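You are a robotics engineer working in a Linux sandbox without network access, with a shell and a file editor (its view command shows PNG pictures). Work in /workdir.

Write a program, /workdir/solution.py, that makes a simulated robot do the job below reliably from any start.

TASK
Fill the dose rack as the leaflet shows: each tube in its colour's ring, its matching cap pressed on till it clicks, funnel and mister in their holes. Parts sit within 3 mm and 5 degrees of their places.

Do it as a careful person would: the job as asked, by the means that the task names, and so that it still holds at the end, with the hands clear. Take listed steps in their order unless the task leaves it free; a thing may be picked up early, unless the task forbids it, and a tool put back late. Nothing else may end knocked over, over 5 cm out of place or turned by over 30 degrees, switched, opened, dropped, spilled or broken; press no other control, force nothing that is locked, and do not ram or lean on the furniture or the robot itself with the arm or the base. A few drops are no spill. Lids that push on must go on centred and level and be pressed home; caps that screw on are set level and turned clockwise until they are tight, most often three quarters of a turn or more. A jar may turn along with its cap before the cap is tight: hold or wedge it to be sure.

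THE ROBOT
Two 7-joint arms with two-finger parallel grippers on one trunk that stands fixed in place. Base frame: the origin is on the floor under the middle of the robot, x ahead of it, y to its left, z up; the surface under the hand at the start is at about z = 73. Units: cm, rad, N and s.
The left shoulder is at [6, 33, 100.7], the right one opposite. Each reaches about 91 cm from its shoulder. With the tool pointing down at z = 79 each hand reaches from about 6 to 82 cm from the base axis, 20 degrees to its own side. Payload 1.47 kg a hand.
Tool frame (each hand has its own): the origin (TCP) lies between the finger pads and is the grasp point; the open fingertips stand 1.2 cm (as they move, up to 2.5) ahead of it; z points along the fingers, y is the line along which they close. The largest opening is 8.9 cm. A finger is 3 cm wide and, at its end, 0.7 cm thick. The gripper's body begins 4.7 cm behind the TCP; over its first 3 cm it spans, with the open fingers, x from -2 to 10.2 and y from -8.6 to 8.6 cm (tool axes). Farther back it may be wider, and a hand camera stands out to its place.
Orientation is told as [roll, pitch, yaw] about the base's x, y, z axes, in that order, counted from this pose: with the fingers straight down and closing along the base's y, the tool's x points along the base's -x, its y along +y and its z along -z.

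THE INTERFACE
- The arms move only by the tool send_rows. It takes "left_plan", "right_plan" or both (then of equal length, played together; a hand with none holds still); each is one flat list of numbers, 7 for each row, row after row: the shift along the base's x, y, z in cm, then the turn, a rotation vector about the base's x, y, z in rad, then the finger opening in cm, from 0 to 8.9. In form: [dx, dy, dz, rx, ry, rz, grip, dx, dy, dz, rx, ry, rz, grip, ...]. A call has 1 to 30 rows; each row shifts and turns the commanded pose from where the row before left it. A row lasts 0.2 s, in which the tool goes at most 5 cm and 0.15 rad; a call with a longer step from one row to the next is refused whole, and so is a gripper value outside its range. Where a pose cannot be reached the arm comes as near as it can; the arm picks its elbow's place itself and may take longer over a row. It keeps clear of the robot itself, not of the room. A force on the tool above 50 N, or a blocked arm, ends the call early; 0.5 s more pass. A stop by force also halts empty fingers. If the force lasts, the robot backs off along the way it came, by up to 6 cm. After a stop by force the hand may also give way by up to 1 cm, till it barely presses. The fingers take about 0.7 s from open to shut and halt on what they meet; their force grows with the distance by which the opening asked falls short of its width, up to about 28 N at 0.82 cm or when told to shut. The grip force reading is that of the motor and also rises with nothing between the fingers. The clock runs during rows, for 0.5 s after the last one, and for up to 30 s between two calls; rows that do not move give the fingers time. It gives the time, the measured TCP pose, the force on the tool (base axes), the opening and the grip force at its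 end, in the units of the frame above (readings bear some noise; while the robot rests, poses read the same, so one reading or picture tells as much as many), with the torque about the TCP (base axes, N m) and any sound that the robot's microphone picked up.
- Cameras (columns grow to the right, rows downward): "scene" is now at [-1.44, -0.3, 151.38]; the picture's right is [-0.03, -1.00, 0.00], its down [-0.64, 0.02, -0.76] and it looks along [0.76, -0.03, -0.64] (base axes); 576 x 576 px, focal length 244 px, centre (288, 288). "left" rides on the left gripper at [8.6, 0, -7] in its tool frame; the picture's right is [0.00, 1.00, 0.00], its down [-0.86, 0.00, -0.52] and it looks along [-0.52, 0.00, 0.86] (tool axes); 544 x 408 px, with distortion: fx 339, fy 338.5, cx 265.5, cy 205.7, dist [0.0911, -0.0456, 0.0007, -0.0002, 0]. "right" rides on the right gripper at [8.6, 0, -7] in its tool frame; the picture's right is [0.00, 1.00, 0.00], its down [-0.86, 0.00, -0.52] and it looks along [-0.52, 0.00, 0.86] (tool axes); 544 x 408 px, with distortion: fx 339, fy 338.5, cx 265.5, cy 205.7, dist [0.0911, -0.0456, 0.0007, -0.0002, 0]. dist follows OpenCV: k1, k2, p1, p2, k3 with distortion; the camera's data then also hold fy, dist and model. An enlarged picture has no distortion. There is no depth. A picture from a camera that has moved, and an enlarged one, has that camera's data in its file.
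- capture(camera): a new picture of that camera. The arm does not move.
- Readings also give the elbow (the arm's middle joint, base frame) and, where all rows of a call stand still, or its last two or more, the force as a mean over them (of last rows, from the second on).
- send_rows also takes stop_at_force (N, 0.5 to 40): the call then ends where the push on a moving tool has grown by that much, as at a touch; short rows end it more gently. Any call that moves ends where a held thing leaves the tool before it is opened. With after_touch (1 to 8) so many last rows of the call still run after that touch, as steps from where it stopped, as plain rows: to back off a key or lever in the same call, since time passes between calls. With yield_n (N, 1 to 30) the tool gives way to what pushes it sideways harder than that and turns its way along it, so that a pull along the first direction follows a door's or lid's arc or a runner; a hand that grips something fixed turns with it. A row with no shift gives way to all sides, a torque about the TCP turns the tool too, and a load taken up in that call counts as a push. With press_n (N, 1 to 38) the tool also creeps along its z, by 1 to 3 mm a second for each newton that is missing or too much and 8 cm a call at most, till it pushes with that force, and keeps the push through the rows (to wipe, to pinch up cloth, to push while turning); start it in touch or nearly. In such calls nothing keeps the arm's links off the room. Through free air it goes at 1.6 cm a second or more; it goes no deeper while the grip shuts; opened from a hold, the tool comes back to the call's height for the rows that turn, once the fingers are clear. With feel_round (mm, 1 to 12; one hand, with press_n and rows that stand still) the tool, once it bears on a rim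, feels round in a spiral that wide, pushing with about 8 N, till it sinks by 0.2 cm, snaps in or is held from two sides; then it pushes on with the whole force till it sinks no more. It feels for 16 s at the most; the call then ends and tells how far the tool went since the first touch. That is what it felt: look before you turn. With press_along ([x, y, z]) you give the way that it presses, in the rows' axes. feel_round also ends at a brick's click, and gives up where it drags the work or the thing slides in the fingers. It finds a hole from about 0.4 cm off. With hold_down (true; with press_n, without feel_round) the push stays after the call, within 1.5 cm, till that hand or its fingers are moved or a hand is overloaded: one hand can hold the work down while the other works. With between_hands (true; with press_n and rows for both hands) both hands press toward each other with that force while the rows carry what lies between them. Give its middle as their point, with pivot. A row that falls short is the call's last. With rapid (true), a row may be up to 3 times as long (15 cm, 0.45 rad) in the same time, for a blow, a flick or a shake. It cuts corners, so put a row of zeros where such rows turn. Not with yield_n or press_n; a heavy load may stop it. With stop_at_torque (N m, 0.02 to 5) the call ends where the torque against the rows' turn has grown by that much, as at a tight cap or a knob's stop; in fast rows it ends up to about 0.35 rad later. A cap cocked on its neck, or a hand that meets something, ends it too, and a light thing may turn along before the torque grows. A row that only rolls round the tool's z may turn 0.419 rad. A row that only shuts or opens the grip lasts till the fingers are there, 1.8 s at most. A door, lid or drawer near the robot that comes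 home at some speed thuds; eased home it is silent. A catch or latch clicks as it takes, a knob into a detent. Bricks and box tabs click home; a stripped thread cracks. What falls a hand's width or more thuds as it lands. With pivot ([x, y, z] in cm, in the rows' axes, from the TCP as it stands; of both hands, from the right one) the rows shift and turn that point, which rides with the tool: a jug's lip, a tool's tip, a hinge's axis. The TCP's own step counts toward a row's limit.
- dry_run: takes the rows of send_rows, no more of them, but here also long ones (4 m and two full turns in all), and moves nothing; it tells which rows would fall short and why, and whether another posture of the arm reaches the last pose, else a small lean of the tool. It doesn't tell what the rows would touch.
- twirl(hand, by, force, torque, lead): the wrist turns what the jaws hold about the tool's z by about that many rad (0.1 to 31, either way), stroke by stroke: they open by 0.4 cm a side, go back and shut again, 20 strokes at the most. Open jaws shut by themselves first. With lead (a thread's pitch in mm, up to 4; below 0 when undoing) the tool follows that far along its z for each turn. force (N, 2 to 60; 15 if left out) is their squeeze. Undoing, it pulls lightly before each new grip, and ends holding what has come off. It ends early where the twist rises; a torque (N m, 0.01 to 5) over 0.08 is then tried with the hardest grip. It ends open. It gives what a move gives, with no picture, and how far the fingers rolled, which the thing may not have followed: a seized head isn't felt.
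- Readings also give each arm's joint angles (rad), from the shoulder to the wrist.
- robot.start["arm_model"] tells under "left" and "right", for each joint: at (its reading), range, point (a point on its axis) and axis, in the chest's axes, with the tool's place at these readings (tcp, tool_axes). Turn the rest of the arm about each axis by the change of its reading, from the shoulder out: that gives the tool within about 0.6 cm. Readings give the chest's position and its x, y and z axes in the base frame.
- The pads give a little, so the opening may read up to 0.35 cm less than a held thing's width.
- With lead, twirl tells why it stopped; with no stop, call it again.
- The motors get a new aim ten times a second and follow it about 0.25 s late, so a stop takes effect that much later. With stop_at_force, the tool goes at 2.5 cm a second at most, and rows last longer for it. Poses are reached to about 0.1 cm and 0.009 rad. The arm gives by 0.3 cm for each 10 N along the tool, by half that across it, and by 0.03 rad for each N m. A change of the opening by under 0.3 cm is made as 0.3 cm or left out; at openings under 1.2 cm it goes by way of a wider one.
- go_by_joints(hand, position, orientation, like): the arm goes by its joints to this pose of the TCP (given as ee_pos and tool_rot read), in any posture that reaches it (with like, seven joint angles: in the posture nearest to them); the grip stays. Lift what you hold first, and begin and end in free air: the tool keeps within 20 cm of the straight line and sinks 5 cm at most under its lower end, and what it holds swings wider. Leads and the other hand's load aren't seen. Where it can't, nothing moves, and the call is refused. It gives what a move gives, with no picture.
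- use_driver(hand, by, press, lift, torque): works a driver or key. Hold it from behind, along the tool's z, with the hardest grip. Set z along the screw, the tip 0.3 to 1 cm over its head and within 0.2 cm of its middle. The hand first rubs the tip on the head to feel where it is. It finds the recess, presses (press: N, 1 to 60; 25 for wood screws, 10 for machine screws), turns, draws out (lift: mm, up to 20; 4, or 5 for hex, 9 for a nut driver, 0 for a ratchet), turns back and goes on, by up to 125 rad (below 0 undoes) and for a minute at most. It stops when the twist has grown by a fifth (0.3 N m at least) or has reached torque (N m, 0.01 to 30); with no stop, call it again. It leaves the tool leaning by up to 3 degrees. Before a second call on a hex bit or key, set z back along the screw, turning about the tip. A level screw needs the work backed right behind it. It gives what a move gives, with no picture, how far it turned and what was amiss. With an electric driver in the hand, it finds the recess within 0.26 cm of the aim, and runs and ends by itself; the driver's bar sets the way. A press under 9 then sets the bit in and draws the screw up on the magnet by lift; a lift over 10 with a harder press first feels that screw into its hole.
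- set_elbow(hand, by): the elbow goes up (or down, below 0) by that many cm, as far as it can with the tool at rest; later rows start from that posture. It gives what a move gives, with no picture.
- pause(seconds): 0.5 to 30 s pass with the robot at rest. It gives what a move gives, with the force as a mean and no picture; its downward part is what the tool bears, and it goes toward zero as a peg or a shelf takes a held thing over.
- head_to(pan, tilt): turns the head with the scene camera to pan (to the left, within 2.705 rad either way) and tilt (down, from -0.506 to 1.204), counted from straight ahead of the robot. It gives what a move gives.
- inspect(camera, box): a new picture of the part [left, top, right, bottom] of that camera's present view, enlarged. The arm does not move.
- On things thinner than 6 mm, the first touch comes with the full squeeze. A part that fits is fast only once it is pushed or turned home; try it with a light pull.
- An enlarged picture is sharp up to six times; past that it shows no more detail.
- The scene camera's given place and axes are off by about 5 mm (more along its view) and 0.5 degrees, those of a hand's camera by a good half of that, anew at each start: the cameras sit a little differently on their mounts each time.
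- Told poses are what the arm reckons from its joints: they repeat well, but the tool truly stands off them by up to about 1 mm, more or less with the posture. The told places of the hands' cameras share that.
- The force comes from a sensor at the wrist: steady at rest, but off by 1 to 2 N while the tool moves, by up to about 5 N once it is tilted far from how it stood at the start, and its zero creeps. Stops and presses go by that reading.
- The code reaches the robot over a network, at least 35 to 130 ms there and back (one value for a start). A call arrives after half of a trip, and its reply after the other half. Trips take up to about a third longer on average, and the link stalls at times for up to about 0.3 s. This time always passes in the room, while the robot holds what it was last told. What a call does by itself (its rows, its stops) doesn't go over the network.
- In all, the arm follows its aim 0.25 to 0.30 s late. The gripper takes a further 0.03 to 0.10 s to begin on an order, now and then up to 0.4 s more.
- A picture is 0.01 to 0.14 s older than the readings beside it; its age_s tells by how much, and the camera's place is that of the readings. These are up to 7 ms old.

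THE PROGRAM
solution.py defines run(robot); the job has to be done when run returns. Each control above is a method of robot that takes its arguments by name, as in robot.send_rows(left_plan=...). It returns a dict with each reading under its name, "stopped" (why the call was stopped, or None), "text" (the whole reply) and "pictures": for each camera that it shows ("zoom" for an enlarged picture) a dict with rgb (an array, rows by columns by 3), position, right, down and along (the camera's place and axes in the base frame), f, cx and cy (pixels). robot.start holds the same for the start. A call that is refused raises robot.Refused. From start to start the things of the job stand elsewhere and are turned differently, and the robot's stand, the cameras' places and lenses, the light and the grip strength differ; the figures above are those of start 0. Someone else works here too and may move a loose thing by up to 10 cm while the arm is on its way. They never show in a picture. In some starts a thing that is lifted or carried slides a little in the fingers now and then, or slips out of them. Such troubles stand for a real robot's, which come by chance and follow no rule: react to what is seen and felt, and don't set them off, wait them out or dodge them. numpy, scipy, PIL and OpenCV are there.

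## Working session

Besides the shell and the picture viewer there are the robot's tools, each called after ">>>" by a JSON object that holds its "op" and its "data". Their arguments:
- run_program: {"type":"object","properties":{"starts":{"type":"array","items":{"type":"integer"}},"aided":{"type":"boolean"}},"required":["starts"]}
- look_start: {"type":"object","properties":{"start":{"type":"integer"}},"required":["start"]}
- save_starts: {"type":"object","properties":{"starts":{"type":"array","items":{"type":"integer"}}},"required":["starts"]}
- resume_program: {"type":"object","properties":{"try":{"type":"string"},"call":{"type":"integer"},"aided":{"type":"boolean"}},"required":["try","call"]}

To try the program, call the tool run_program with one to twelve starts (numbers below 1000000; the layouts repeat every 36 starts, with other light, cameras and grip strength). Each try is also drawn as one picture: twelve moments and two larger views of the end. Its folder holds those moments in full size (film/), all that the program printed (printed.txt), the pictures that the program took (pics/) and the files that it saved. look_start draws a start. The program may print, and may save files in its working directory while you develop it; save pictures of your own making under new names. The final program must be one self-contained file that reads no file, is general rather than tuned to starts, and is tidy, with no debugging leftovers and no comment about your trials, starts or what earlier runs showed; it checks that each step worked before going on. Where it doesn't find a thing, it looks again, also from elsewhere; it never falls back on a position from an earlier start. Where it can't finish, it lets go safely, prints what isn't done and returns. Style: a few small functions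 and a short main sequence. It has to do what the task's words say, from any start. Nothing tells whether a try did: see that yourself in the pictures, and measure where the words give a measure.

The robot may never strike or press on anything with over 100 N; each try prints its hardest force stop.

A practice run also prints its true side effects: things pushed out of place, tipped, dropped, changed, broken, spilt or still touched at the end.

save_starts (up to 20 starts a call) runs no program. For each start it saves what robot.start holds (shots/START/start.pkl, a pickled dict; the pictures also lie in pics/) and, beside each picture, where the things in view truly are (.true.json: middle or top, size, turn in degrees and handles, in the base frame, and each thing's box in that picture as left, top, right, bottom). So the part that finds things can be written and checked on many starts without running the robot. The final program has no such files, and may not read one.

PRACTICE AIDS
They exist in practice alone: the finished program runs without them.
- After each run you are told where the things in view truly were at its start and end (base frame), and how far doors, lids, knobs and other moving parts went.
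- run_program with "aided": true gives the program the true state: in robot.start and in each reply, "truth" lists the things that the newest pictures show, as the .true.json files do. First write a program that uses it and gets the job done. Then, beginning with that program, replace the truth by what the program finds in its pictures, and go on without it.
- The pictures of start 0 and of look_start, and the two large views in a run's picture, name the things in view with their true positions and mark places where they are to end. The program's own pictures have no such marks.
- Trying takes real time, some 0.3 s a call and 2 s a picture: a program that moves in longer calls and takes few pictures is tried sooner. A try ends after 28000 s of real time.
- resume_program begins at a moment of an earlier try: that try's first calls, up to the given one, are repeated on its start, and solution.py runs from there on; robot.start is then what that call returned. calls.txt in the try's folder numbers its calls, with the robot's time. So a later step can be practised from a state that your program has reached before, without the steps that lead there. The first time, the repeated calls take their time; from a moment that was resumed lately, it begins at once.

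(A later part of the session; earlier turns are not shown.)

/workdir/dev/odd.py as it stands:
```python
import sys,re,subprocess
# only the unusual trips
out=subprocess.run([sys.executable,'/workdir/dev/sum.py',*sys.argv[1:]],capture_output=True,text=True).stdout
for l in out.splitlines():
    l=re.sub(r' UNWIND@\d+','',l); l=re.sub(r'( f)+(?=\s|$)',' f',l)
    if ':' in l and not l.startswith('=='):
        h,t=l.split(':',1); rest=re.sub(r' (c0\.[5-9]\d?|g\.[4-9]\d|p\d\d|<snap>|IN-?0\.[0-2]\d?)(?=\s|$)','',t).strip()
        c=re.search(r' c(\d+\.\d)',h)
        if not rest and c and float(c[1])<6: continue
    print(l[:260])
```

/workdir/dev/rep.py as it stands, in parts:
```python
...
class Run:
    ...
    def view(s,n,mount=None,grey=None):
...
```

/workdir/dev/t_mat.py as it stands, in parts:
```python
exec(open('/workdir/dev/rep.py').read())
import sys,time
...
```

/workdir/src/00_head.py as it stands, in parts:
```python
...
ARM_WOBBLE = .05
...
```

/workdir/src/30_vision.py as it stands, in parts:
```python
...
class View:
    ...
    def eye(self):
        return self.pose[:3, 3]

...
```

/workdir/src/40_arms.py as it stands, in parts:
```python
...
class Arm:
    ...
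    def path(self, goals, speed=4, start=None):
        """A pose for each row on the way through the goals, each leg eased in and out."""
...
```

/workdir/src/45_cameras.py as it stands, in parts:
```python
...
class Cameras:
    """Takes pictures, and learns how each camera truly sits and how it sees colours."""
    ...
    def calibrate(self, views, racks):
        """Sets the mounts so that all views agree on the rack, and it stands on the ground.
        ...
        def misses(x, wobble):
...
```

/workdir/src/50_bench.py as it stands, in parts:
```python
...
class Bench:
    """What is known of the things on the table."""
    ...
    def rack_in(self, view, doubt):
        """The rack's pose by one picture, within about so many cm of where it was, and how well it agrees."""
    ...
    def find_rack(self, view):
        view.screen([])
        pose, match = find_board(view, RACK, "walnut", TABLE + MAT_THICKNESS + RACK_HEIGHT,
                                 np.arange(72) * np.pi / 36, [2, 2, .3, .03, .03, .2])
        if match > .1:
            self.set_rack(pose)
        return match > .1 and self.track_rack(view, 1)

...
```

>>> {"op": "run_program", "data": {"starts": [258,1000,1001,1002,1003,1004,1005,1006]}}

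```text
start 258: the program ran to its end; ended at 732 s after 399 calls; force stops 0; side effects: none; picture: runs/025_start258/film.png
truly, at the start (base frame, cm): walnut dose rack middle [55.8, 6.8, 75.7], turned -85.0 degrees; red dose tube middle [69.7, -19.9, 78.2], turned -33.0 degrees; yellow dose tube middle [71.9, 6.6, 78.2], turned -76.0 degrees; blue dose tube middle [66.2, -26.1, 78.2], turned -138.0 degrees; pink dose tube middle [78.4, 7.4, 78.2], turned 139.0 degrees; green dose tube middle [70.6, 49.7, 74.8], turned -178.0 degrees; purple dose tube middle [77.8, -23.2, 78.2], turned -143.0 degrees; orange dose tube middle [75.2, -9.1, 78.2], turned -84.0 degrees; white dose tube middle [71.9, 34.2, 78.2], turned -17.0 degrees; bean funnel middle [74.9, -43.9, 75.1], turned -176.0 degrees; bean mister middle [77.9, 30.7, 77.8], turned 18.0 degrees; red tube cap middle [53.5, 41.5, 75.0], turned 127.0 degrees; yellow tube cap middle [47.8, -26.4, 74.0], turned 109.0 degrees; blue tube cap middle [46.8, 37.5, 74.0], turned -61.0 degrees; pink tube cap middle [57.2, -30.3, 75.0], turned 57.0 degrees; green tube cap middle [51.5, -20.1, 75.0], turned -155.0 degrees
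truly, at the end (base frame, cm): walnut dose rack middle [55.8, 6.8, 75.7], turned -85.0 degrees; red dose tube middle [51.8, 18.2, 79.5], turned -64.0 degrees; yellow dose tube middle [52.3, 12.4, 79.5], turned 5.0 degrees; blue dose tube middle [52.9, 6.7, 79.5], turned -174.0 degrees; pink dose tube middle [53.4, 1.1, 79.5], turned 150.0 degrees; green dose tube middle [57.8, 18.6, 79.5], turned 36.0 degrees; purple dose tube middle [58.3, 12.9, 79.5], turned -77.0 degrees; orange dose tube middle [58.9, 7.2, 79.5], turned -1.0 degrees; white dose tube middle [59.3, 1.6, 79.5], turned -130.0 degrees; bean funnel middle [59.8, -4.5, 78.1], turned 52.0 degrees; bean mister middle [53.8, -5.0, 79.1], turned 73.0 degrees; red tube cap middle [51.8, 18.2, 84.0], turned 28.0 degrees; yellow tube cap middle [52.3, 12.4, 84.0], turned 9.0 degrees; blue tube cap middle [52.9, 6.7, 84.0], turned -10.0 degrees; pink tube cap middle [53.4, 1.1, 84.0], turned 161.0 degrees; green tube cap middle [57.8, 18.6, 84.0], turned 115.0 degrees
The rack is filled.

start 1000: the program ran to its end; ended at 1062 s after 522 calls; force stops 0; side effects: none; picture: runs/025_start1000/film.png
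truly, at the start (base frame, cm): walnut dose rack middle [59.5, 0.8, 75.7], turned -83.0 degrees; red dose tube middle [70.4, -19.8, 78.2], turned -9.0 degrees; yellow dose tube middle [66.6, 29.9, 78.2], turned -147.0 degrees; blue dose tube middle [88.0, -19.7, 74.8], turned 92.0 degrees; pink dose tube middle [72.8, 6.1, 78.2], turned 176.0 degrees; green dose tube middle [66.2, 39.2, 78.2], turned 155.0 degrees; purple dose tube middle [87.3, -12.2, 74.8], turned -88.0 degrees; orange dose tube middle [72.8, -4.2, 78.2], turned -156.0 degrees; bean funnel middle [69.4, -33.6, 76.8], turned 155.0 degrees; bean mister middle [68.9, 54.1, 74.1], turned -3.0 degrees; red tube cap middle [55.1, 28.8, 75.0], turned 79.0 degrees; yellow tube cap middle [48.0, -26.9, 74.0], turned -79.0 degrees; blue tube cap middle [53.9, 39.4, 75.0], turned -6.0 degrees; pink tube cap middle [58.6, -20.7, 75.0], turned 161.0 degrees; green tube cap middle [48.0, -20.3, 74.0], turned 105.0 degrees; purple tube cap middle [46.5, 32.7, 74.0], turned 10.0 degrees
truly, at the end (base frame, cm): walnut dose rack middle [59.5, 0.8, 75.7], turned -83.0 degrees; red dose tube middle [55.2, 11.9, 79.5], turned -169.0 degrees; yellow dose tube middle [55.9, 6.3, 79.5], turned 123.0 degrees; blue dose tube middle [56.5, 0.6, 79.5], turned 110.0 degrees; pink dose tube middle [57.3, -5.0, 79.5], turned 167.0 degrees; green dose tube middle [61.2, 12.6, 79.5], turned 54.0 degrees; purple dose tube middle [61.9, 7.0, 79.5], turned -69.0 degrees; orange dose tube middle [62.5, 1.4, 79.5], turned -105.0 degrees; white dose tube middle [63.2, -4.3, 79.5], turned 41.0 degrees; bean funnel middle [63.8, -10.5, 78.1], turned 106.0 degrees; bean mister middle [57.8, -11.2, 79.1], turned -96.0 degrees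; red tube cap middle [55.2, 11.9, 84.0], turned -1.0 degrees; yellow tube cap middle [55.9, 6.3, 84.0], turned -132.0 degrees; blue tube cap middle [56.5, 0.6, 84.0], turned -15.0 degrees; pink tube cap middle [57.3, -5.0, 84.0], turned 114.0 degrees; green tube cap middle [61.2, 12.6, 84.0], turned 36.0 degrees
The rack is filled.

start 1001: the program ran to its end; ended at 782 s after 404 calls; force stops 0; side effects: none; picture: runs/025_start1001/film.png
truly, at the start (base frame, cm): walnut dose rack middle [61.5, -12.5, 75.7], turned -90.0 degrees; red dose tube middle [76.2, -34.7, 78.2], turned -120.0 degrees; yellow dose tube middle [77.5, -14.6, 78.2], turned 108.0 degrees; blue dose tube middle [77.5, -41.5, 78.2], turned -90.0 degrees; pink dose tube middle [77.6, 7.7, 78.2], turned -43.0 degrees; green dose tube middle [69.4, 28.2, 78.2], turned 18.0 degrees; purple dose tube middle [67.5, -33.6, 78.2], turned -163.0 degrees; orange dose tube middle [74.1, -25.5, 78.2], turned -75.0 degrees; white dose tube middle [73.3, 16.3, 78.2], turned -82.0 degrees; bean funnel middle [71.1, -53.3, 76.8], turned -124.0 degrees; bean mister middle [79.4, 25.0, 77.8], turned -99.0 degrees; red tube cap middle [59.1, 27.0, 75.0], turned -111.0 degrees; yellow tube cap middle [48.6, -42.1, 74.5], turned 23.0 degrees; blue tube cap middle [45.8, 11.8, 74.0], turned 126.0 degrees; pink tube cap middle [47.6, -33.9, 74.0], turned -58.0 degrees; green tube cap middle [48.7, -48.4, 74.5], turned 63.0 degrees
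truly, at the end (base frame, cm): walnut dose rack middle [61.5, -12.5, 75.7], turned -90.0 degrees; red dose tube middle [58.7, -0.9, 79.5], turned -160.0 degrees; yellow dose tube middle [58.6, -6.5, 79.5], turned 41.0 degrees; blue dose tube middle [58.6, -12.2, 79.5], turned -107.0 degrees; pink dose tube middle [58.6, -17.9, 79.5], turned 21.0 degrees; green dose tube middle [64.6, -0.8, 79.5], turned -149.0 degrees; orange dose tube middle [64.6, -12.2, 79.5], turned 173.0 degrees; white dose tube middle [64.5, -18.0, 79.5], turned 153.0 degrees; bean funnel middle [64.3, -24.1, 78.1], turned -168.0 degrees; bean mister middle [58.3, -24.1, 79.1], turned -38.0 degrees; red tube cap middle [58.7, -0.9, 84.0], turned 103.0 degrees; yellow tube cap middle [58.6, -6.5, 84.0], turned 142.0 degrees; blue tube cap middle [58.6, -12.2, 84.0], turned -176.0 degrees; pink tube cap middle [58.6, -17.9, 84.0], turned 1.0 degrees; green tube cap middle [64.6, -0.8, 84.0], turned 15.0 degrees; purple tube cap middle [64.6, -6.5, 84.0], turned -154.0 degrees
The rack is filled.

start 1002: the program ran to its end; ended at 150 s after 81 calls; force stops 0; side effects: none; picture: runs/025_start1002/film.png
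truly, at the start (base frame, cm): walnut dose rack middle [56.5, 2.5, 75.7], turned -90.0 degrees; red dose tube middle [69.2, -13.5, 78.2], turned 72.0 degrees; yellow dose tube middle [70.4, 26.3, 78.2], turned 83.0 degrees; blue dose tube middle [59.8, -23.5, 78.2], turned 17.0 degrees; pink dose tube middle [71.0, 13.4, 78.2], turned 50.0 degrees; green dose tube middle [64.6, 51.0, 74.8], turned 3.0 degrees; purple dose tube middle [67.1, -25.2, 78.2], turned 151.0 degrees; orange dose tube middle [74.8, -20.0, 78.2], turned -89.0 degrees; white dose tube middle [71.6, 43.8, 78.2], turned -48.0 degrees; bean funnel middle [59.6, -38.3, 76.8], turned -41.0 degrees; bean mister middle [67.8, 32.4, 77.8], turned 7.0 degrees; red tube cap middle [47.8, 36.9, 75.0], turned 4.0 degrees; yellow tube cap middle [53.0, -18.5, 75.0], turned 52.0 degrees; blue tube cap middle [40.1, 34.2, 74.0], turned 89.0 degrees; pink tube cap middle [41.4, -31.7, 74.0], turned 113.0 degrees; green tube cap middle [41.0, -18.8, 74.0], turned -147.0 degrees
truly, at the end (base frame, cm): walnut dose rack middle [56.5, 2.5, 75.7], turned -90.0 degrees; red dose tube middle [69.2, -13.5, 78.2], turned 72.0 degrees; yellow dose tube middle [70.4, 26.3, 78.2], turned 83.0 degrees; blue dose tube middle [59.8, -23.5, 78.2], turned 17.0 degrees; pink dose tube middle [71.0, 13.4, 78.2], turned 50.0 degrees; green dose tube middle [64.6, 51.0, 74.8], turned 3.0 degrees; purple dose tube middle [67.1, -25.2, 78.2], turned 151.0 degrees; orange dose tube middle [74.8, -20.0, 78.2], turned -89.0 degrees; white dose tube middle [71.6, 43.8, 78.2], turned -48.0 degrees; bean funnel middle [59.6, -38.3, 76.8], turned -41.0 degrees; bean mister middle [67.8, 32.4, 77.8], turned 7.0 degrees; red tube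 cap middle [47.8, 36.9, 75.0], turned 4.0 degrees; yellow tube cap middle [53.0, -18.5, 75.0], turned 52.0 degrees; blue tube cap middle [40.1, 34.2, 74.0], turned 89.0 degrees; pink tube cap middle [41.4, -31.7, 74.0], turned 113.0 degrees; green tube cap middle [41.0, -18.8, 74.0], turned -147.0 degrees
Not done: white tube, orange tube, purple tube, green tube, white cap, orange cap, purple cap, green cap, pink tube, blue tube, yellow tube, red tube, pink cap, blue cap, yellow cap, red cap, mister, funnel

start 1003: the program ran to its end; ended at 1109 s after 531 calls; force stops 0; side effects: none; picture: runs/025_start1003/film.png
truly, at the start (base frame, cm): walnut dose rack middle [60.9, -3.7, 75.3], turned 2.0 degrees; red dose tube middle [84.3, -18.2, 78.2], turned 40.0 degrees; yellow dose tube middle [80.2, 0.4, 78.2], turned 137.0 degrees; blue dose tube middle [68.6, -15.5, 78.2], turned 110.0 degrees; pink dose tube middle [85.1, -7.1, 78.2], turned -86.0 degrees; green dose tube middle [74.0, 41.0, 74.8], turned -2.0 degrees; purple dose tube middle [73.2, -23.3, 78.2], turned 12.0 degrees; orange dose tube middle [71.9, -33.2, 78.2], turned -157.0 degrees; white dose tube middle [72.5, 25.2, 78.2], turned 141.0 degrees; bean funnel middle [69.6, -54.3, 75.1], turned 142.0 degrees; bean mister middle [86.8, 24.2, 77.8], turned 64.0 degrees; red tube cap middle [52.7, 13.4, 74.0], turned -20.0 degrees; yellow tube cap middle [63.9, -46.2, 75.0], turned 132.0 degrees; blue tube cap middle [62.6, 34.2, 75.0], turned 124.0 degrees; pink tube cap middle [50.5, -38.4, 74.0], turned -152.0 degrees; green tube cap middle [65.3, -34.3, 75.0], turned 11.0 degrees
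truly, at the end (base frame, cm): walnut dose rack middle [61.0, -3.7, 75.3], turned 2.0 degrees; red dose tube middle [49.3, -7.1, 78.6], turned -163.0 degrees; yellow dose tube middle [55.0, -6.9, 78.8], turned -121.0 degrees; blue dose tube middle [60.8, -6.7, 79.0], turned 159.0 degrees; pink dose tube middle [66.5, -6.5, 79.2], turned -27.0 degrees; green dose tube middle [49.1, -1.1, 78.6], turned -11.0 degrees; purple dose tube middle [54.8, -1.0, 78.8], turned -110.0 degrees; orange dose tube middle [60.5, -0.7, 79.0], turned 129.0 degrees; white dose tube middle [66.2, -0.6, 79.2], turned -146.0 degrees; bean funnel middle [72.4, -0.5, 78.1], turned -20.0 degrees; bean mister middle [72.6, -6.5, 79.0], turned -86.0 degrees; red tube cap middle [49.2, -7.1, 83.1], turned 10.0 degrees; yellow tube cap middle [54.8, -6.9, 83.3], turned -140.0 degrees; blue tube cap middle [60.6, -6.7, 83.5], turned 47.0 degrees; pink tube cap middle [66.3, -6.5, 83.7], turned 83.0 degrees; green tube cap middle [49.0, -1.1, 83.1], turned 69.0 degrees
The rack is filled.

start 1004: the program ran to its end; ended at 716 s after 381 calls; force stops 0; side effects: none; picture: runs/025_start1004/film.png
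truly, at the start (base frame, cm): walnut dose rack middle [61.5, -2.5, 75.7], turned -90.0 degrees; red dose tube middle [64.1, -23.0, 78.2], turned -39.0 degrees; yellow dose tube middle [65.4, 18.0, 78.2], turned 158.0 degrees; blue dose tube middle [81.4, -27.7, 78.2], turned -165.0 degrees; pink dose tube middle [75.1, 5.2, 78.2], turned -42.0 degrees; green dose tube middle [81.2, 29.9, 78.2], turned 86.0 degrees; purple dose tube middle [73.3, -13.2, 78.2], turned -54.0 degrees; orange dose tube middle [72.6, -28.9, 78.2], turned -40.0 degrees; white dose tube middle [72.4, 28.6, 78.2], turned 136.0 degrees; bean mister middle [73.1, 38.7, 77.8], turned -31.0 degrees; red tube cap middle [46.1, 31.1, 74.0], turned 58.0 degrees; yellow tube cap middle [44.4, -32.4, 74.0], turned -178.0 degrees; blue tube cap middle [61.1, 23.8, 75.0], turned 99.0 degrees; pink tube cap middle [61.7, -36.0, 75.0], turned 73.0 degrees; green tube cap middle [50.5, -22.6, 75.0], turned 84.0 degrees; purple tube cap middle [61.4, 37.9, 75.0], turned 9.0 degrees
truly, at the end (base frame, cm): walnut dose rack middle [61.5, -2.5, 75.7], turned -90.0 degrees; red dose tube middle [58.6, 9.0, 79.5], turned -91.0 degrees; yellow dose tube middle [58.6, 3.4, 79.5], turned 105.0 degrees; blue dose tube middle [58.6, -2.3, 79.5], turned 112.0 degrees; pink dose tube middle [58.6, -7.9, 79.5], turned -61.0 degrees; green dose tube middle [64.6, 9.0, 79.5], turned -62.0 degrees; purple dose tube middle [64.6, 3.3, 79.5], turned -4.0 degrees; white dose tube middle [64.6, -7.9, 79.5], turned 79.0 degrees; bean funnel middle [64.4, -14.0, 78.1], turned -43.0 degrees; bean mister middle [58.4, -14.2, 79.1], turned -66.0 degrees; red tube cap middle [58.6, 9.0, 84.0], turned 5.0 degrees; yellow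 tube cap middle [58.6, 3.4, 84.0], turned 113.0 degrees; blue tube cap middle [58.6, -2.3, 84.0], turned -43.0 degrees; pink tube cap middle [58.6, -7.9, 84.0], turned 164.0 degrees; green tube cap middle [64.6, 9.0, 84.0], turned -5.0 degrees; purple tube cap middle [64.6, 3.3, 84.0], turned -111.0 degrees
The rack is filled.

start 1005: the program ran to its end; ended at 756 s after 399 calls; force stops 0; side effects: none; picture: runs/025_start1005/film.png
truly, at the start (base frame, cm): walnut dose rack middle [45.9, -10.5, 75.3], turned -93.0 degrees; red dose tube middle [66.5, -27.2, 78.2], turned 158.0 degrees; yellow dose tube middle [67.5, 16.2, 78.2], turned 106.0 degrees; blue dose tube middle [72.5, -29.6, 78.2], turned 124.0 degrees; pink dose tube middle [71.0, 3.9, 78.2], turned 33.0 degrees; green dose tube middle [70.3, 34.6, 78.2], turned -133.0 degrees; purple dose tube middle [82.2, -21.2, 74.8], turned -90.0 degrees; orange dose tube middle [69.2, -16.8, 78.2], turned 128.0 degrees; white dose tube middle [61.3, 28.3, 78.2], turned 158.0 degrees; bean funnel middle [72.0, -42.0, 76.8], turned 68.0 degrees; bean mister middle [68.8, 41.3, 76.8], turned 153.0 degrees; red tube cap middle [41.1, 30.4, 74.0], turned -20.0 degrees; yellow tube cap middle [53.1, -36.9, 75.0], turned 88.0 degrees; blue tube cap middle [55.4, 21.0, 75.0], turned 96.0 degrees; pink tube cap middle [41.5, -30.6, 74.0], turned -131.0 degrees; green tube cap middle [56.7, -24.0, 75.0], turned -90.0 degrees
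truly, at the end (base frame, cm): walnut dose rack middle [45.9, -10.5, 75.3], turned -93.0 degrees; red dose tube middle [43.4, 1.4, 78.8], turned 18.0 degrees; yellow dose tube middle [43.0, -4.4, 78.8], turned -92.0 degrees; blue dose tube middle [42.6, -10.1, 78.8], turned -121.0 degrees; pink dose tube middle [42.3, -15.9, 78.8], turned -111.0 degrees; green dose tube middle [49.3, 1.0, 79.3], turned 32.0 degrees; purple dose tube middle [48.9, -4.8, 79.3], turned 152.0 degrees; orange dose tube middle [48.6, -10.4, 79.3], turned -138.0 degrees; white dose tube middle [48.2, -16.2, 79.3], turned -107.0 degrees; bean funnel middle [47.9, -22.2, 78.0], turned 134.0 degrees; bean mister middle [41.7, -21.9, 78.3], turned 7.0 degrees; red tube cap middle [43.0, 1.4, 83.3], turned 72.0 degrees; yellow tube cap middle [42.5, -4.4, 83.3], turned -170.0 degrees; blue tube cap middle [42.2, -10.1, 83.3], turned 24.0 degrees; pink tube cap middle [41.9, -15.8, 83.3], turned 112.0 degrees; green tube cap middle [48.9, 1.0, 83.8], turned -126.0 degrees
The rack is filled.

start 1006: the program ran to its end; ended at 809 s after 436 calls; force stops 0; side effects: none; picture: runs/025_start1006/film.png
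truly, at the start (base frame, cm): walnut dose rack middle [55.3, -7.2, 75.7], turned -60.0 degrees; red dose tube middle [70.0, -36.5, 78.2], turned -90.0 degrees; yellow dose tube middle [73.7, -6.9, 78.2], turned 53.0 degrees; blue dose tube middle [75.5, -34.3, 78.2], turned 78.0 degrees; pink dose tube middle [74.1, -16.0, 78.2], turned -88.0 degrees; green dose tube middle [78.8, 32.6, 78.2], turned -164.0 degrees; purple dose tube middle [72.5, -22.4, 78.2], turned 131.0 degrees; orange dose tube middle [81.7, -34.2, 78.2], turned 51.0 degrees; white dose tube middle [71.8, 25.2, 78.2], turned -102.0 degrees; bean funnel middle [74.4, -46.7, 76.8], turned 12.0 degrees; bean mister middle [65.2, 38.7, 76.8], turned 82.0 degrees; red tube cap middle [59.0, 18.6, 75.0], turned 61.0 degrees; yellow tube cap middle [58.8, -32.4, 75.0], turned 74.0 degrees; blue tube cap middle [54.9, 26.5, 75.0], turned -80.0 degrees; pink tube cap middle [47.8, -37.5, 74.0], turned -54.0 degrees; green tube cap middle [58.9, -43.2, 75.0], turned 104.0 degrees
truly, at the end (base frame, cm): walnut dose rack middle [55.4, -7.2, 75.7], turned -60.0 degrees; red dose tube middle [47.0, 1.4, 79.5], turned -6.0 degrees; yellow dose tube middle [49.7, -3.6, 79.5], turned 7.0 degrees; blue dose tube middle [52.7, -8.5, 79.5], turned 60.0 degrees; pink dose tube middle [55.6, -13.5, 79.5], turned -45.0 degrees; green dose tube middle [52.2, 4.4, 79.5], turned 116.0 degrees; purple dose tube middle [55.1, -0.5, 79.5], turned 137.0 degrees; orange dose tube middle [58.0, -5.5, 79.5], turned 142.0 degrees; white dose tube middle [60.8, -10.5, 79.5], turned -32.0 degrees; bean funnel middle [63.7, -15.8, 78.1], turned -122.0 degrees; bean mister middle [58.4, -18.8, 79.1], turned 120.0 degrees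; red tube cap middle [47.0, 1.4, 84.0], turned 33.0 degrees; yellow tube cap middle [49.7, -3.6, 84.0], turned 67.0 degrees; blue tube cap middle [52.7, -8.5, 84.0], turned -176.0 degrees; pink tube cap middle [55.6, -13.5, 84.0], turned -169.0 degrees; green tube cap middle [52.2, 4.4, 84.0], turned 86.0 degrees
The rack is filled.
```

```bash
cd /workdir; cut -c1-400 runs/025_start1002/log.txt; cat src/45_cameras.py; grep -h "calibrated" runs/0[12]*/log.txt | sed 's/.*misfit \([0-9.]*\).*/\1/' | sort -n | tr '\n' ' '
```

```text
[2 t6 r6]    UNWIND left [-0.433, -0.497, -0.204, 2.347, -0.099, 1.285, -1.405]
[7 t11 r16]   rack s [55.97  2.36 77.17] tilt0.3 az-19 0.94
[7 t11 r17] mat True [59.9   2.13 73.99] tilt0.0 az8 rack [55.97  2.36 77.17] tilt0.3 az-19
[7 t11 r17] LEAFLET [85.    9.33 86.18] tilt60.0 az180
[8 t11 r18]    dry every row is in reach
[11 t17 r23]    dry every row is in reach
[29 t55 r69]    UNWIND right [-0.223, -0.534, -0.374, 2.347, -0.19, 1.302, 0.267]
[29 t55 r69]   rack l [56.65  2.05 78.12] tilt0.3 az45 0.9
[29 t55 r70]   rack l [56.72  3.   78.  ] tilt0.2 az79 0.91
[29 t55 r70]   rack l [55.96  2.37 77.95] tilt0.1 az-12 0.9
[29 t55 r71]   rack r [56.41  2.59 78.06] tilt0.1 az120 0.91
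[29 t55 r71]   rack r [56.15  2.64 78.06] tilt0.4 az3 0.92
[29 t55 r72]   rack r [56.42  2.72 78.08] tilt0.1 az-59 0.92
[29 t55 r72]   rack s [55.97  2.36 77.17] tilt0.3 az-19 0.94
[29 t55 r74] calibrated [56.46  2.49 77.6 ] tilt0.2 az52 misfit 2.35 {'scene': (array([-0.11, -0.35,  0.02]), array([ 3.24, -0.41, -5.85])), 'left': (array([-0.11,  0.28,  0.61]), array([ 1.19, -2.99,  1.7 ])), 'right': (array([ 0.14, -0.07,  0.5 ]), array([-1.3 ,  2.42, -0.8 ]))}
[33 t58 r84]   rack s [55.97  2.36 77.17] tilt0.3 az-18 0.94
[33 t58 r85] mat True [59.89  2.14 73.99] tilt0.0 az10 rack [55.97  2.36 77.17] tilt0.3 az-18
[45 t85 r110]    UNWIND left [-0.161, -0.548, -0.419, 2.346, -0.218, 1.307, -1.29]
[55 t102 r128]   rack l [56.69  2.06 78.13] tilt0.3 az47 0.9
[55 t102 r129]   rack l [56.72  3.   77.99] tilt0.2 az79 0.93
[55 t102 r129]   rack l [55.98  2.35 77.94] tilt0.1 az-5 0.89
[55 t102 r130]   rack r [56.41  2.57 78.07] tilt0.0 az108 0.91
[55 t102 r131]   rack r [56.14  2.67 78.03] tilt0.4 az2 0.92
[55 t102 r131]   rack r [56.39  2.72 78.09] tilt0.1 az-69 0.91
[55 t102 r132]   rack s [55.97  2.36 77.17] tilt0.3 az-18 0.94
[55 t102 r134] calibrated [56.47  2.49 77.61] tilt0.2 az55 misfit 2.49 {'scene': (array([-0.11, -0.35,  0.02]), array([ 3.41, -0.45, -6.08])), 'left': (array([-0.1 ,  0.29,  0.6 ]), array([ 1.11, -2.54,  1.83])), 'right': (array([ 0.15, -0.06,  0.49]), array([-1.28,  2.66, -1.07]))}
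[59 t105 r144]   rack s [55.97  2.36 77.17] tilt0.3 az-18 0.94
[59 t105 r145] mat True [59.9   2.14 73.99] tilt0.0 az9 rack [55.97  2.36 77.17] tilt0.3 az-18
[81 t150 r188]    UNWIND right [-0.269, -0.527, -0.337, 2.346, -0.166, 1.302, -0.408]
[81 t150 r188]   rack l [56.67  2.04 78.11] tilt0.3 az42 0.9
[81 t150 r188]   rack l [56.73  2.99 78.02] tilt0.2 az88 0.92
[81 t150 r188]   rack l [55.96  2.37 77.94] tilt0.2 az-17 0.9
[81 t150 r188]   rack r [56.4   2.54 78.01] tilt0.1 az96 0.91
[81 t150 r188]   rack r [56.17  2.6  77.98] tilt0.4 az7 0.92
[81 t150 r188]   rack r [56.43  2.67 78.02] tilt0.1 az-25 0.92
[81 t150 r189]   rack s [55.97  2.36 77.17] tilt0.3 az-18 0.94
[81 t150 r189] calibrated [56.45  2.48 77.6 ] tilt0.2 az51 misfit 2.06 {'scene': (array([-0.11, -0.36,  0.03]), array([ 3.11, -0.39, -5.91])), 'left': (array([-0.12,  0.29,  0.61]), array([ 1.48, -2.84,  1.67])), 'right': (array([ 0.09, -0.05,  0.44]), array([-0.9,  2.9, -1.4]))}
# ---------------------------------------------------------------- cameras

class Cameras:
    """Takes pictures, and learns how each camera truly sits and how it sees colours."""

    def __init__(self, robot):
        self.robot = robot
        self.mounts = {name: np.eye(4) for name in ("scene", "left", "right")}
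        self.greys = {}

    def zoom(self, name, box):
        return self.robot.inspect(camera=name, box=[int(v) for v in box])["pictures"]["zoom"]

    def picture(self, name):
        first = self.robot.start["pictures"][name]
        height, width = first["rgb"].shape[:2]
        if name != "scene":
            return self.zoom(name, [0, 0, width, height])
        side = min(int(.6 * first["f"]), width // 3)
        left, top = (width - 3 * side) // 2, (height - side) // 2
        tiles = [self.zoom(name, [left + i * side, top, left + (i + 1) * side, top + side]) for i in range(3)]
        return {**tiles[0], "rgb": np.hstack([tile["rgb"] for tile in tiles])}

    def look(self, name, reference=None):
        """A new view. A camera's first one sets its colours: by the table, or by another view."""
        picture = self.picture(name)
        if name not in self.greys:
            raw = View(name, picture, np.eye(4), 1.)
            pixels = grid(*(np.arange(10, size * .6 if reference else size, 10) for size in raw.size))
            spots = raw.on_level(pixels, TABLE)
            if reference:
                theirs = reference.project(spots)[0]
                ratios = (raw.sample(pixels) / (reference.sample(theirs) + 1e-3))[reference.inside(theirs)]
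            else:
                ratios = raw.sample(pixels)[(spots[:, 0] < 43) & (abs(spots[:, 1]) < 35)]
            self.greys[name] = np.median(ratios, 0)
        return View(name, picture, self.mounts[name], self.greys[name])

    def calibrate(self, views, racks):
        """Sets the mounts so that all views agree on the rack, and it stands on the ground.

        Gives the rack's pose and the worst misfit in pixels.
        """
        names = list(self.mounts)
        marks = []
        for view, rack in zip(views, racks):
            found = match_edges(view, RACK, rack[None], .1)
            good = (found.quality[0] > .6) & (RACK.edge_table[:, 6] != PAINTS["walnut"][0])
            normals = found.normals[0, good]
            pixels = view.project(found.points[0, good])[0] + normals * found.offsets[0, good, None]
            marks.append((RACK.edge_table[good, :3], normals, pixels))

        def misses(x, wobble):
            twists = x[:24].reshape(4, 6) * [MOUNT_SPREAD[name] for name in names + ["rack"]]
            for name, twist in zip(names, twists):
                self.mounts[name] = frame(twist[:3], turn(twist[3:]))
            rack = nudged(racks[-1], twists[3], racks[-1][:3, 3])
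            result = []
            for view, (points, normals, pixels), shift in zip(views, marks, x[24:].reshape(-1, 3) * wobble):
                view.pose = view.told @ self.mounts[view.camera]
                result.append(np.sum((view.project(apply(rack, points) + shift)[0] - pixels) * normals, 1))
            return rack, result

        def costs(x, weight):
            rack, result = misses(x, ARM_WOBBLE)
            foot = apply(rack, RACK.hull)[:, 2].min() - TABLE
            return np.concatenate([*result, x, [weight * min(foot, foot - MAT_THICKNESS, key=abs)]])

        x = np.zeros(24 + 3 * len(views))
        for weight_of_ground in (0, 15):
            x = least_squares(costs, x, loss="soft_l1", args=[weight_of_ground]).x
        rack, result = misses(x, 0)
        return rack, max(np.median(abs(r)) if len(r) > 30 else np.inf for r in result)


0.24 0.3 0.3 0.3 0.31 0.31 0.31 0.32 0.36 0.36 0.37 0.38 0.38 0.4 0.41 0.43 0.43 0.44 0.44 0.45 0.48 0.49 0.51 0.51 0.52 0.52 0.52 0.54 0.54 0.54 0.55 0.55 0.58 0.58 0.58 0.58 0.59 0.6 0.6 0.64 0.66 0.67 0.69 0.69 0.69 0.7 0.7 0.71 0.73 0.74 0.74 0.76 0.77 0.87 0.87 0.88 0.89 0.9 0.91 0.95 0.96 0.98 1.02 1.11 1.27 1.27 1.28 1.31 1.67 2.06 2.09 2.35 2.49 
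```

```bash
cd /workdir; cat > dev/t_cal.py <<'E'
exec(open('/workdir/dev/rep.py').read())
import sys
src=open('/workdir/src/45_cameras.py').read()
src=src.replace("        rack, result = misses(x, 0)\n","        self.dbg=([np.median(abs(r)) for r in misses(x,ARM_WOBBLE)[1]],[np.median(abs(r)) for r in misses(x,0)[1]],[len(m[0]) for m in marks],np.linalg.norm(x[24:].reshape(-1,3),axis=1)*ARM_WOBBLE)\n        rack, result = misses(x, 0)\n")
exec(src)
for d in sorted(sum((glob.glob('runs/'+p+'*') for p in sys.argv[1:]),[])):
    R=Run(os.path.basename(d))
    ns=sorted(R.snap)
    sc=[n for n in ns if R.snap[n]['camera']=='scene']
    hs=[n for n in ns if R.snap[n]['camera']!='scene'][:6]
    s=max(n for n in sc if n<hs[0])
    views=[R.view(n,np.eye(4)) for n in hs+[s]]
    b=Bench(); b.find_rack(views[-1])
    C=Cameras(None); rack,mis=C.calibrate(views,[b.rack_in(v,1)[0] for v in views])
    w,o,cnt,sh=C.dbg
    print(d[5:],'f',round(views[0].f),'mis %.2f'%mis,'with wobble %.2f'%max(w),'marks',min(cnt),'shift %.2f'%sh.max(),np.array(o),flush=True)
E
python dev/t_cal.py 023 024 025; echo; grep -h "rack s" runs/02[2-5]*/log.txt | awk '{print $NF}' | sort -n | head -12 | tr '\n' ' '; echo; grep -h "rack [lr] " runs/02[2-5]*/log.txt | awk '{print $NF}' | sort -n | head -20 | tr '\n' ' '
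```

```text
023_start235 f 349 mis 0.56 with wobble 0.30 marks 304 shift 0.08 [0.56 0.45 0.24 0.41 0.53 0.28 0.21]
023_start240 f 349 mis 0.32 with wobble 0.25 marks 304 shift 0.04 [0.17 0.32 0.21 0.21 0.28 0.26 0.25]
023_start245 f 349 mis 0.51 with wobble 0.19 marks 299 shift 0.06 [0.35 0.36 0.36 0.35 0.51 0.12 0.19]
023_start246 f 349 mis 0.60 with wobble 0.23 marks 314 shift 0.07 [0.26 0.6  0.27 0.47 0.59 0.34 0.2 ]
023_start247 f 349 mis 0.36 with wobble 0.37 marks 316 shift 0.04 [0.29 0.36 0.34 0.25 0.22 0.33 0.26]
023_start248 f 349 mis 0.38 with wobble 0.37 marks 295 shift 0.05 [0.33 0.37 0.36 0.38 0.3  0.15 0.32]
023_start250 f 349 mis 0.49 with wobble 0.30 marks 315 shift 0.06 [0.4  0.27 0.24 0.49 0.43 0.26 0.3 ]
023_start251 f 349 mis 0.76 with wobble 0.22 marks 311 shift 0.09 [0.51 0.5  0.54 0.46 0.76 0.69 0.11]
024_start253 f 349 mis 2.10 with wobble 0.37 marks 295 shift 0.23 [0.68 0.53 0.32 2.1  1.1  0.44 0.16]
024_start255 f 349 mis 0.95 with wobble 0.49 marks 305 shift 0.11 [0.45 0.46 0.55 0.95 0.76 0.46 0.23]
024_start257 f 349 mis 0.31 with wobble 0.22 marks 296 shift 0.04 [0.21 0.27 0.26 0.31 0.18 0.22 0.14]
024_start258 f 349 mis 0.69 with wobble 0.29 marks 312 shift 0.08 [0.57 0.53 0.36 0.69 0.35 0.28 0.17]
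024_start265 f 349 mis 0.89 with wobble 0.34 marks 287 shift 0.09 [0.37 0.62 0.41 0.76 0.89 0.4  0.11]
024_start272 f 349 mis 0.40 with wobble 0.29 marks 327 shift 0.04 [0.11 0.25 0.17 0.31 0.15 0.4  0.29]
024_start273 f 349 mis 0.67 with wobble 0.48 marks 301 shift 0.07 [0.41 0.67 0.49 0.45 0.56 0.2  0.23]
024_start277 f 349 mis 0.96 with wobble 0.44 marks 310 shift 0.11 [0.28 0.51 0.36 0.96 0.48 0.33 0.11]
024_start280 f 349 mis 0.55 with wobble 0.19 marks 325 shift 0.06 [0.55 0.27 0.35 0.32 0.41 0.27 0.19]
024_start285 f 349 mis 0.51 with wobble 0.28 marks 287 shift 0.06 [0.48 0.41 0.28 0.51 0.25 0.32 0.09]
025_start1000 f 349 mis 0.44 with wobble 0.40 marks 301 shift 0.05 [0.23 0.32 0.29 0.39 0.44 0.4  0.23]
025_start1001 f 349 mis 0.52 with wobble 0.28 marks 280 shift 0.07 [0.32 0.37 0.34 0.44 0.52 0.29 0.12]
025_start1002 f 349 mis 2.35 with wobble 0.20 marks 294 shift 0.26 [0.44 0.82 0.43 2.35 1.29 0.52 0.11]
025_start1003 f 349 mis 0.58 with wobble 0.30 marks 319 shift 0.06 [0.14 0.27 0.58 0.27 0.2  0.19 0.3 ]
025_start1004 f 349 mis 0.98 with wobble 0.33 marks 310 shift 0.12 [0.44 0.78 0.4  0.98 0.51 0.41 0.33]
025_start1005 f 349 mis 1.11 with wobble 0.19 marks 310 shift 0.12 [0.75 0.88 1.05 1.11 0.67 0.68 0.14]
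025_start1006 f 349 mis 0.74 with wobble 0.31 marks 313 shift 0.10 [0.42 0.35 0.74 0.44 0.46 0.57 0.12]
025_start258 f 349 mis 0.77 with wobble 0.31 marks 313 shift 0.08 [0.77 0.38 0.37 0.62 0.51 0.26 0.16]

0.73 0.75 0.77 0.77 0.77 0.77 0.78 0.78 0.79 0.79 0.79 0.79 
0.48 0.5 0.51 0.54 0.56 0.57 0.58 0.6 0.62 0.64 0.64 0.64 0.64 0.64 0.64 0.64 0.64 0.65 0.66 0.66 
```

```bash
cd /workdir; python dev/odd.py 025 | cut -c1-260
```

```text
== 025_start1000
 cal [59.47  0.84 77.54] tilt0.1 az-82 misfit 0.44  f
76 t173 purple tube right c8.4 beta115 [ 83.0 -12.3 74.7] tilt89.9 az2 stop [40.1 -3.6 74.7] tilt90.0 az120: c0.77 g.84 setdown
150 t323 orange cap right c4.4 beta10 [49.3 22.3 72.9] tilt11.4 az96: c0.87 g.64 STRAYED@157 g.70 g.69 p16 p27 <snap> IN-0.05
232 t473 blue tube right c8.3 beta115 [ 83.7 -19.7 74.7] tilt89.9 az2 stop [35.9 3.6 74.7] tilt90.0 az-60: c0.67 g.79 setdown
389 t768 mister left c9.7 beta90 [68.7 50.4 74.1] tilt90.1 az87 stop [36.1 -3.2 74.0] tilt90.0 az60: c0.79 g.54 setdown
405 t808 mister left c7.0 beta-50 [36.1 -3.2 74.0] tilt90.0 az60 stop [38. 0. 73.]: c0.85 g.58 setdown
443 t888 funnel right c0.5 beta-20 [ 69.3 -33.5 73.9]: c0.85 <thud> STOP@450(the held thing left the tool; the commanded pose is now the ) TRAVELFAIL@450 setdown f
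464 t929 funnel right c5.4 beta75 [ 70.1 -33. 75.2] tilt72.5 az25 stop [36.6 2.3 74.2] tilt72.5 az-60: c0.87 <thud> STOP@470(the held thing left the tool; the commanded pose is now the ) TRAVELFAIL@470 setdown f
484 t973 funnel right c2.7 beta-20 [ 60.7 -22.8 75.2] tilt72.6 az-138: c0.81 STOP@490(the held thing left the tool; the commanded pose is now the ) TRAVELFAIL@490 setdown f
522 t1062 ('none', []):
end 522 1062 1333
== 025_start1001
 cal [ 61.54 -12.47  77.51] tilt0.1 az-118 misfit 0.52  f
175 t352 green cap right c6.8 beta-20 [ 49.3 -48.5 73.3] tilt25.3 az-179: c0.9 g.81 g.73 p16 <snap> IN-0.04
215 t430 blue tube right c1.2 beta10 [ 77.5 -41.4 73.9]: c0.87 g.76 g.60/SLID0.75 IN0.02
367 t700 funnel right c0.8 beta-10 [ 71.1 -53.2 73.9]: c0.87 <thud> STOP@373(the held thing left the tool; the commanded pose is now the ) TRAVELFAIL@373 setdown f
387 t736 funnel right c0.8 beta-0 [ 70.3 -53.4 73.9]: c0.94 g.90 g.94 feel IN-0.09
404 t782 ('none', []):
end 404 782 1086
== 025_start1002
 cal [56.46  2.49 77.6 ] tilt0.2 az52 misfit 2.35  cal [56.47  2.49 77.61] tilt0.2 az55 misfit 2.49  cal [56.45  2.48 77.6 ] tilt0.2 az51 misfit 2.06 
end 81 150 189
== 025_start1003
 cal [60.88 -3.73 77.07] tilt2.0 az179 misfit 0.58  f f(funnel 3 0.42) f(funnel 3 0.42) f(funnel 9 0.41) f(funnel 9 0.41)
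237 t499 blue tube right c0.8 beta-0 [ 68.5 -15.5 74.0]: c0.86 STOP@243(the held thing left the tool; the commanded pose is now the ) TRAVELFAIL@243 setdown f
395 t792 mister left c6.4 beta-40 [86.8 24.1 74.0] stop [41. 16.5 73. ]: c0.82 g.38 setdown
434 t873 funnel right c7.3 beta-50 [ 69.3 -51.5 74.2] tilt72.6 az-104 stop [41. 16.5 73. ]: c0.83 <thud> STOP@440(the held thing left the tool; the commanded pose is now the ) TRAVELFAIL@440 setdown f(funnel 3 0.51) f(funnel 3 0.51) f
481 t966 funnel right c5.1 beta130 [ 65.7 -44.1 79.6] tilt179.7 az-47 stop [42.4 14.0 76.0] tilt90.0 az120: c0.9 g.95 setdown
498 t1033 funnel right c7.2 beta40 [42.4 14.2 74.2] tilt72.5 az120 stop [41. 16.5 73. ]: c0.93 g.95 setdown
531 t1108 ('none', []):
end 531 1108 1488
== 025_start1004
 cal [61.55 -2.42 77.53] tilt0.1 az-111 misfit 0.98  f
40 t73 white tube left c0.3 beta10 [72.3 28.6 74.1]: c0.95 g.71/SLID0.77 g.68 IN0.02
381 t716 ('none', []):
end 381 716 1014
== 025_start1005
 cal [ 45.74 -10.49  77.03] tilt5.2 az177 misfit 1.11  f f(blue tube 0.55) f
75 t161 purple tube right c8.9 beta105 [ 78.1 -21.3 74.7] tilt90.0 az-0 stop [28.3 18.6 74.7] tilt90.0 az-30: c0.79 g.81 setdown
91 t200 purple tube right c3.3 beta-40 [28.3 18.5 74.7] tilt90.0 az-30: c0.77 g.65 g.55/SLID0.61 IN-0.03
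150 t308 orange cap right c2.7 beta-0 [47.1 20.3 74.0]: c0.87 g.54 g.57 p16 p27 p38 <snap> IN-1.45
399 t755 ('none', []):
end 399 755 1036
== 025_start1006
 cal [55.36 -7.27 77.53] tilt0.1 az127 misfit 0.74  f
41 t72 white tube left c0.2 beta10 [71.8 25.1 74.0]: c0.97 STOP@47(the held thing left the tool; the commanded pose is now the ) TRAVELFAIL@47 setdown f
61 t137 white tube left c0.5 beta-10 [72.0 25.0 74.0]: c0.94 STOP@67(the held thing left the tool; the commanded pose is now the ) TRAVELFAIL@67 setdown f
81 t172 white tube left c6.6 beta90 [73.5 24.0 75.8 ] tilt90.0 az-38 stop [ 29.9 -12.6 74.7] tilt90.0 az60: c0.85 g.88 setdown
356 t668 yellow cap right c2.5 beta-0 [ 58.8 -32.5 74.0]: c0.79 g.64 g.64 p16 p27 <snap> IN-0.38
375 t701 red cap left c2.8 beta-0 [59.0 18.5 73.9]: c0.87 g.77 g.77 p16 p27 <snap> IN-0.5
436 t809 ('none', []):
end 436 809 1084
== 025_start258
 cal [55.84  6.84 77.53] tilt0.0 az-108 misfit 0.77  f
130 t264 orange cap left c2.5 beta-0 [61.4 39.7 74.0]: c0.71 FETCH-FAIL f
341 t632 red cap left c2.6 beta-0 [53.5 41.5 74.0]: c0.95 g.71 g.65 p16 <snap> IN-0.44
399 t732 ('none', []):
end 399 732 1010
```

```bash
cd /workdir; cat dev/tail.py; grep -H "rack [lr] " runs/02[2-5]*/log.txt | awk '$NF<0.62' | cut -c1-150
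```

```text
# ======== development logging (not in the final program)
import pickle as _pk, time as _tm, traceback as _tb
np.set_printoptions(precision=2, suppress=True, linewidth=200)
_LOG = []; _ST = {'n': 0, 't0': _tm.time(), 'time': 0, 'out': []}
def _say(*a):
    line = f"[{_ST['n']} t{_ST['time']:.0f} r{_tm.time()-_ST['t0']:.0f}] " + ' '.join(str(x) for x in a)
    _ST['out'].append(line)
    if _ST.get('echo'): print(line, flush=True)
def _pp(P):
    if P is None: return 'None'
    z = P[:3, 2]; return f"{P[:3,3]} tilt{np.degrees(np.arccos(np.clip(z[2],-1,1))):.1f} az{np.degrees(np.arctan2(z[1],z[0])):.0f}"
class _Rec:
    def __init__(s, r):
        s.r = r; s.start = r.start; s.Refused = r.Refused
    def __getattr__(s, name):
        def call(**kw):
            _ST['n'] += 1
            if _ST['time'] > 1700: raise KeyboardInterrupt('dev time limit')
            try: rep = getattr(s.r, name)(**kw)
            except s.Refused as e:
                _LOG.append((name, kw, str(e))); _say('REFUSED', name, e); raise
            keep = dict(rep)
            if keep.get('pictures'): keep['pictures'] = {k: {**v, 'rgb': None} for k, v in keep['pictures'].items()}
            _LOG.append((name, kw, keep)); _ST['time'] = rep.get('time', _ST['time'])
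            if 'truth' in rep: _ST['truth'] = rep['truth']
            if name == 'dry_run' and 'fall short' in rep['text'] or name == 'dry_run' and _ST.setdefault('dry', 0) < 2: _ST['dry'] = _ST.get('dry', 0) + 1; _say('   dry', rep['text'][:260].replace('\n', ' | '))
            if name == 'go_by_joints': _say('   UNWIND', kw['hand'], rep[kw['hand'] + '_joint angles'])
            if name == 'send_rows':
                h = 'left' if 'left_plan' in kw else 'right'; o = {k: v for k, v in kw.items() if 'plan' not in k and k != 'press_along'}
                extra = [l[:150] for l in rep['text'].splitlines() if not l.startswith(('time', 'left_', 'right_', 'chest', 'head ', 'truth')) and 'as much as was asked' not in l and 'joints allow' not in l and 'stops so far' not in l]
                if o or rep['stopped'] or extra: _say('   send', h[0], o, 'STOP' if rep['stopped'] else '', rep[h + '_ee_pos'], 'F', rep[h + '_ft_force'], 'o', rep[h + '_opening'], extra)
            return rep
        return call
def _wrap(owner, name, after):
    f = owner[name] if isinstance(owner, dict) else getattr(owner, name)
    def g(*a, **k):
        r = f(*a, **k); after(r, *a, **k); return r
    if isinstance(owner, dict): owner[name] = g
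    else: setattr(owner, name, g)
_G = globals(); _FITS = []
_wrap(_G, 'best_fit', lambda r, *a, **k: _FITS.append(r))
_wrap(Cameras, 'calibrate', lambda r, s, *a: _say('calibrated', _pp(r[0]), 'misfit', round(r[1], 2), {k: (m[:3, 3], 1000 * Rotation.from_matrix(m[:3, :3]).as_rotvec()) for k, m in s.mounts.items()}))
_wrap(Bench, 'find_mat', lambda r, s, v: _say('mat', r, _pp(s.mat), 'rack', _pp(s.rack)))
def _leaf(r, s, v):
    if 'leaf' not in _ST or abs(_ST['leaf'] - s.leaflet).max() > .5: _say('LEAFLET' + ('-MOVED' if _ST['n'] > 45 else ''), _pp(s.leaflet)); _ST['leaf'] = s.leaflet
_wrap(Bench, 'find_leaflet', _leaf)
_wrap(Bench, 'find_part', lambda r, s, v, p: _say('  find', p.name, len(v), _pp(r[0]), round(r[1], 2)))
_wrap(Bench, 'rack_in', lambda r, s, v, d: _say('  rack', v.camera[0], _pp(r[0]), round(r[1], 2)))
_wrap(Bench, 'gone', lambda r, s, v: r and _say('  GONE', v.camera, [p.name for p in r]))
_wrap(Bench, 'refit', lambda r, *a: _ST.update(refit=r))
_wrap(Bench, 'confirm', lambda r, s, v, p: _say('  confirm', r, _pp(_ST['refit'][0]), round(_ST['refit'][1], 2)))
_wrap(_G, 'next_trip', lambda t, b, a, st: (t or b.left_over(st) or len(st) == 6) and _say('TRIP', ('none', [p.name for p in b.left_over(st)]) if t is None else f"{t.part.name} {t.arm.side} c{t.cost:.1f} beta{np.degrees(np.arctan2(-t.grip[0,2],-t.grip[2,2])):.0f} grip{t.grip[:3,3]} from {_pp(t.part.pose)} stop {_pp(t.stop)}"))
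_wrap(_G, 'fetch', lambda r, c, t: _say('  fetch', r, t.arm.opening, _pp(np.linalg.inv(t.grip))))
_wrap(_G, 'measure_grip', lambda r, v, t: _say('  grip', r, *[f"{_pp(np.linalg.inv(t.arm.pose) @ f[0])} {f[1]:.2f} |" for f in _FITS[-2:]]))
_wrap(_G, 'sight_seat', lambda r, c, t: _say('  seat', _pp(r), 'held', _pp(held_pose(t))))
_wrap(_G, 'push_in', lambda r, t, s: _say('  INSERT', r, 'gap', round(gap(t, s), 2), _pp(held_pose(t))))
_wrap(_G, 'as_planned', lambda r, t, s: r or _say('  STRAYED'))
_wrap(_G, 'descend', lambda r, *a: r or _say('  TOUCHED'))
_wrap(Cell, 'travel', lambda r, *a: r or _say('  TRAVELFAIL'))
_wrap(_G, 'set_down', lambda r, c, t: _say('  set down', _pp(t.part.pose)))
_SNAP = {}
_wrap(Cell, '__init__', lambda r, s, robot: _ST.update(cell=s))
def _snap(v, s, name, *a):
    b = _ST['cell'].bench
    _SNAP[_ST['n']] = dict(camera=name, mount=s.mounts[name].copy(), grey=s.greys[name], rack=b.rack, mat=b.mat, leaflet=b.leaflet, parts={p.name: (p.pose, p.placed) for p in b.parts.values()}, trip=_ST.get('trip') and (_ST['trip'].part.name, _ST['trip'].grip, _ST['trip'].take, _ST['trip'].leave))
_wrap(Cameras, 'look', _snap)
_wrap(_G, 'roll', lambda r, c, t: _say('  ROLL', r))
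for _n in ('approach', 'sight_seat', 'set_down'):
    _G[_n] = (lambda f: lambda c, t, *a: (_ST.update(trip=t), f(c, t, *a))[1])(_G[_n])
_run = run
def run(robot):
    try: _run(_Rec(robot))
    except BaseException: _say(_tb.format_exc()); print(_tb.format_exc()[-900:])
    finally:
        if not _ST.get('echo'):
            open('log.txt', 'w').write('\n'.join(_ST['out']) + '\n')
            st = dict(robot.start); _pk.dump((st, _LOG, _SNAP), open('replies.pkl', 'wb'))
runs/022_start227/log.txt:[178 t344 r570]   rack r [56.79  2.63 77.65] tilt0.1 az73 0.6
runs/022_start227/log.txt:[333 t612 r952]   rack r [56.63  2.81 77.5 ] tilt0.1 az106 0.54
runs/022_start233/log.txt:[256 t496 r805]   rack r [56.1  -3.66 77.4 ] tilt0.6 az-159 0.51
runs/023_start240/log.txt:[251 t482 r865]   rack r [ 46.8  -23.46  77.03] tilt1.9 az174 0.58
runs/023_start247/log.txt:[499 t1001 r1553]   rack r [60.94 -3.64 77.09] tilt2.0 az178 0.56
runs/024_start285/log.txt:[349 t662 r1020]   rack r [ 45.62 -10.23  77.13] tilt5.3 az178 0.57
runs/025_start1006/log.txt:[105 t233 r351]   rack l [55.36 -7.27 77.53] tilt0.1 az127 0.5
runs/025_start258/log.txt:[271 t518 r746]   rack r [55.82  7.02 77.54] tilt0.0 az-135 0.48
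```

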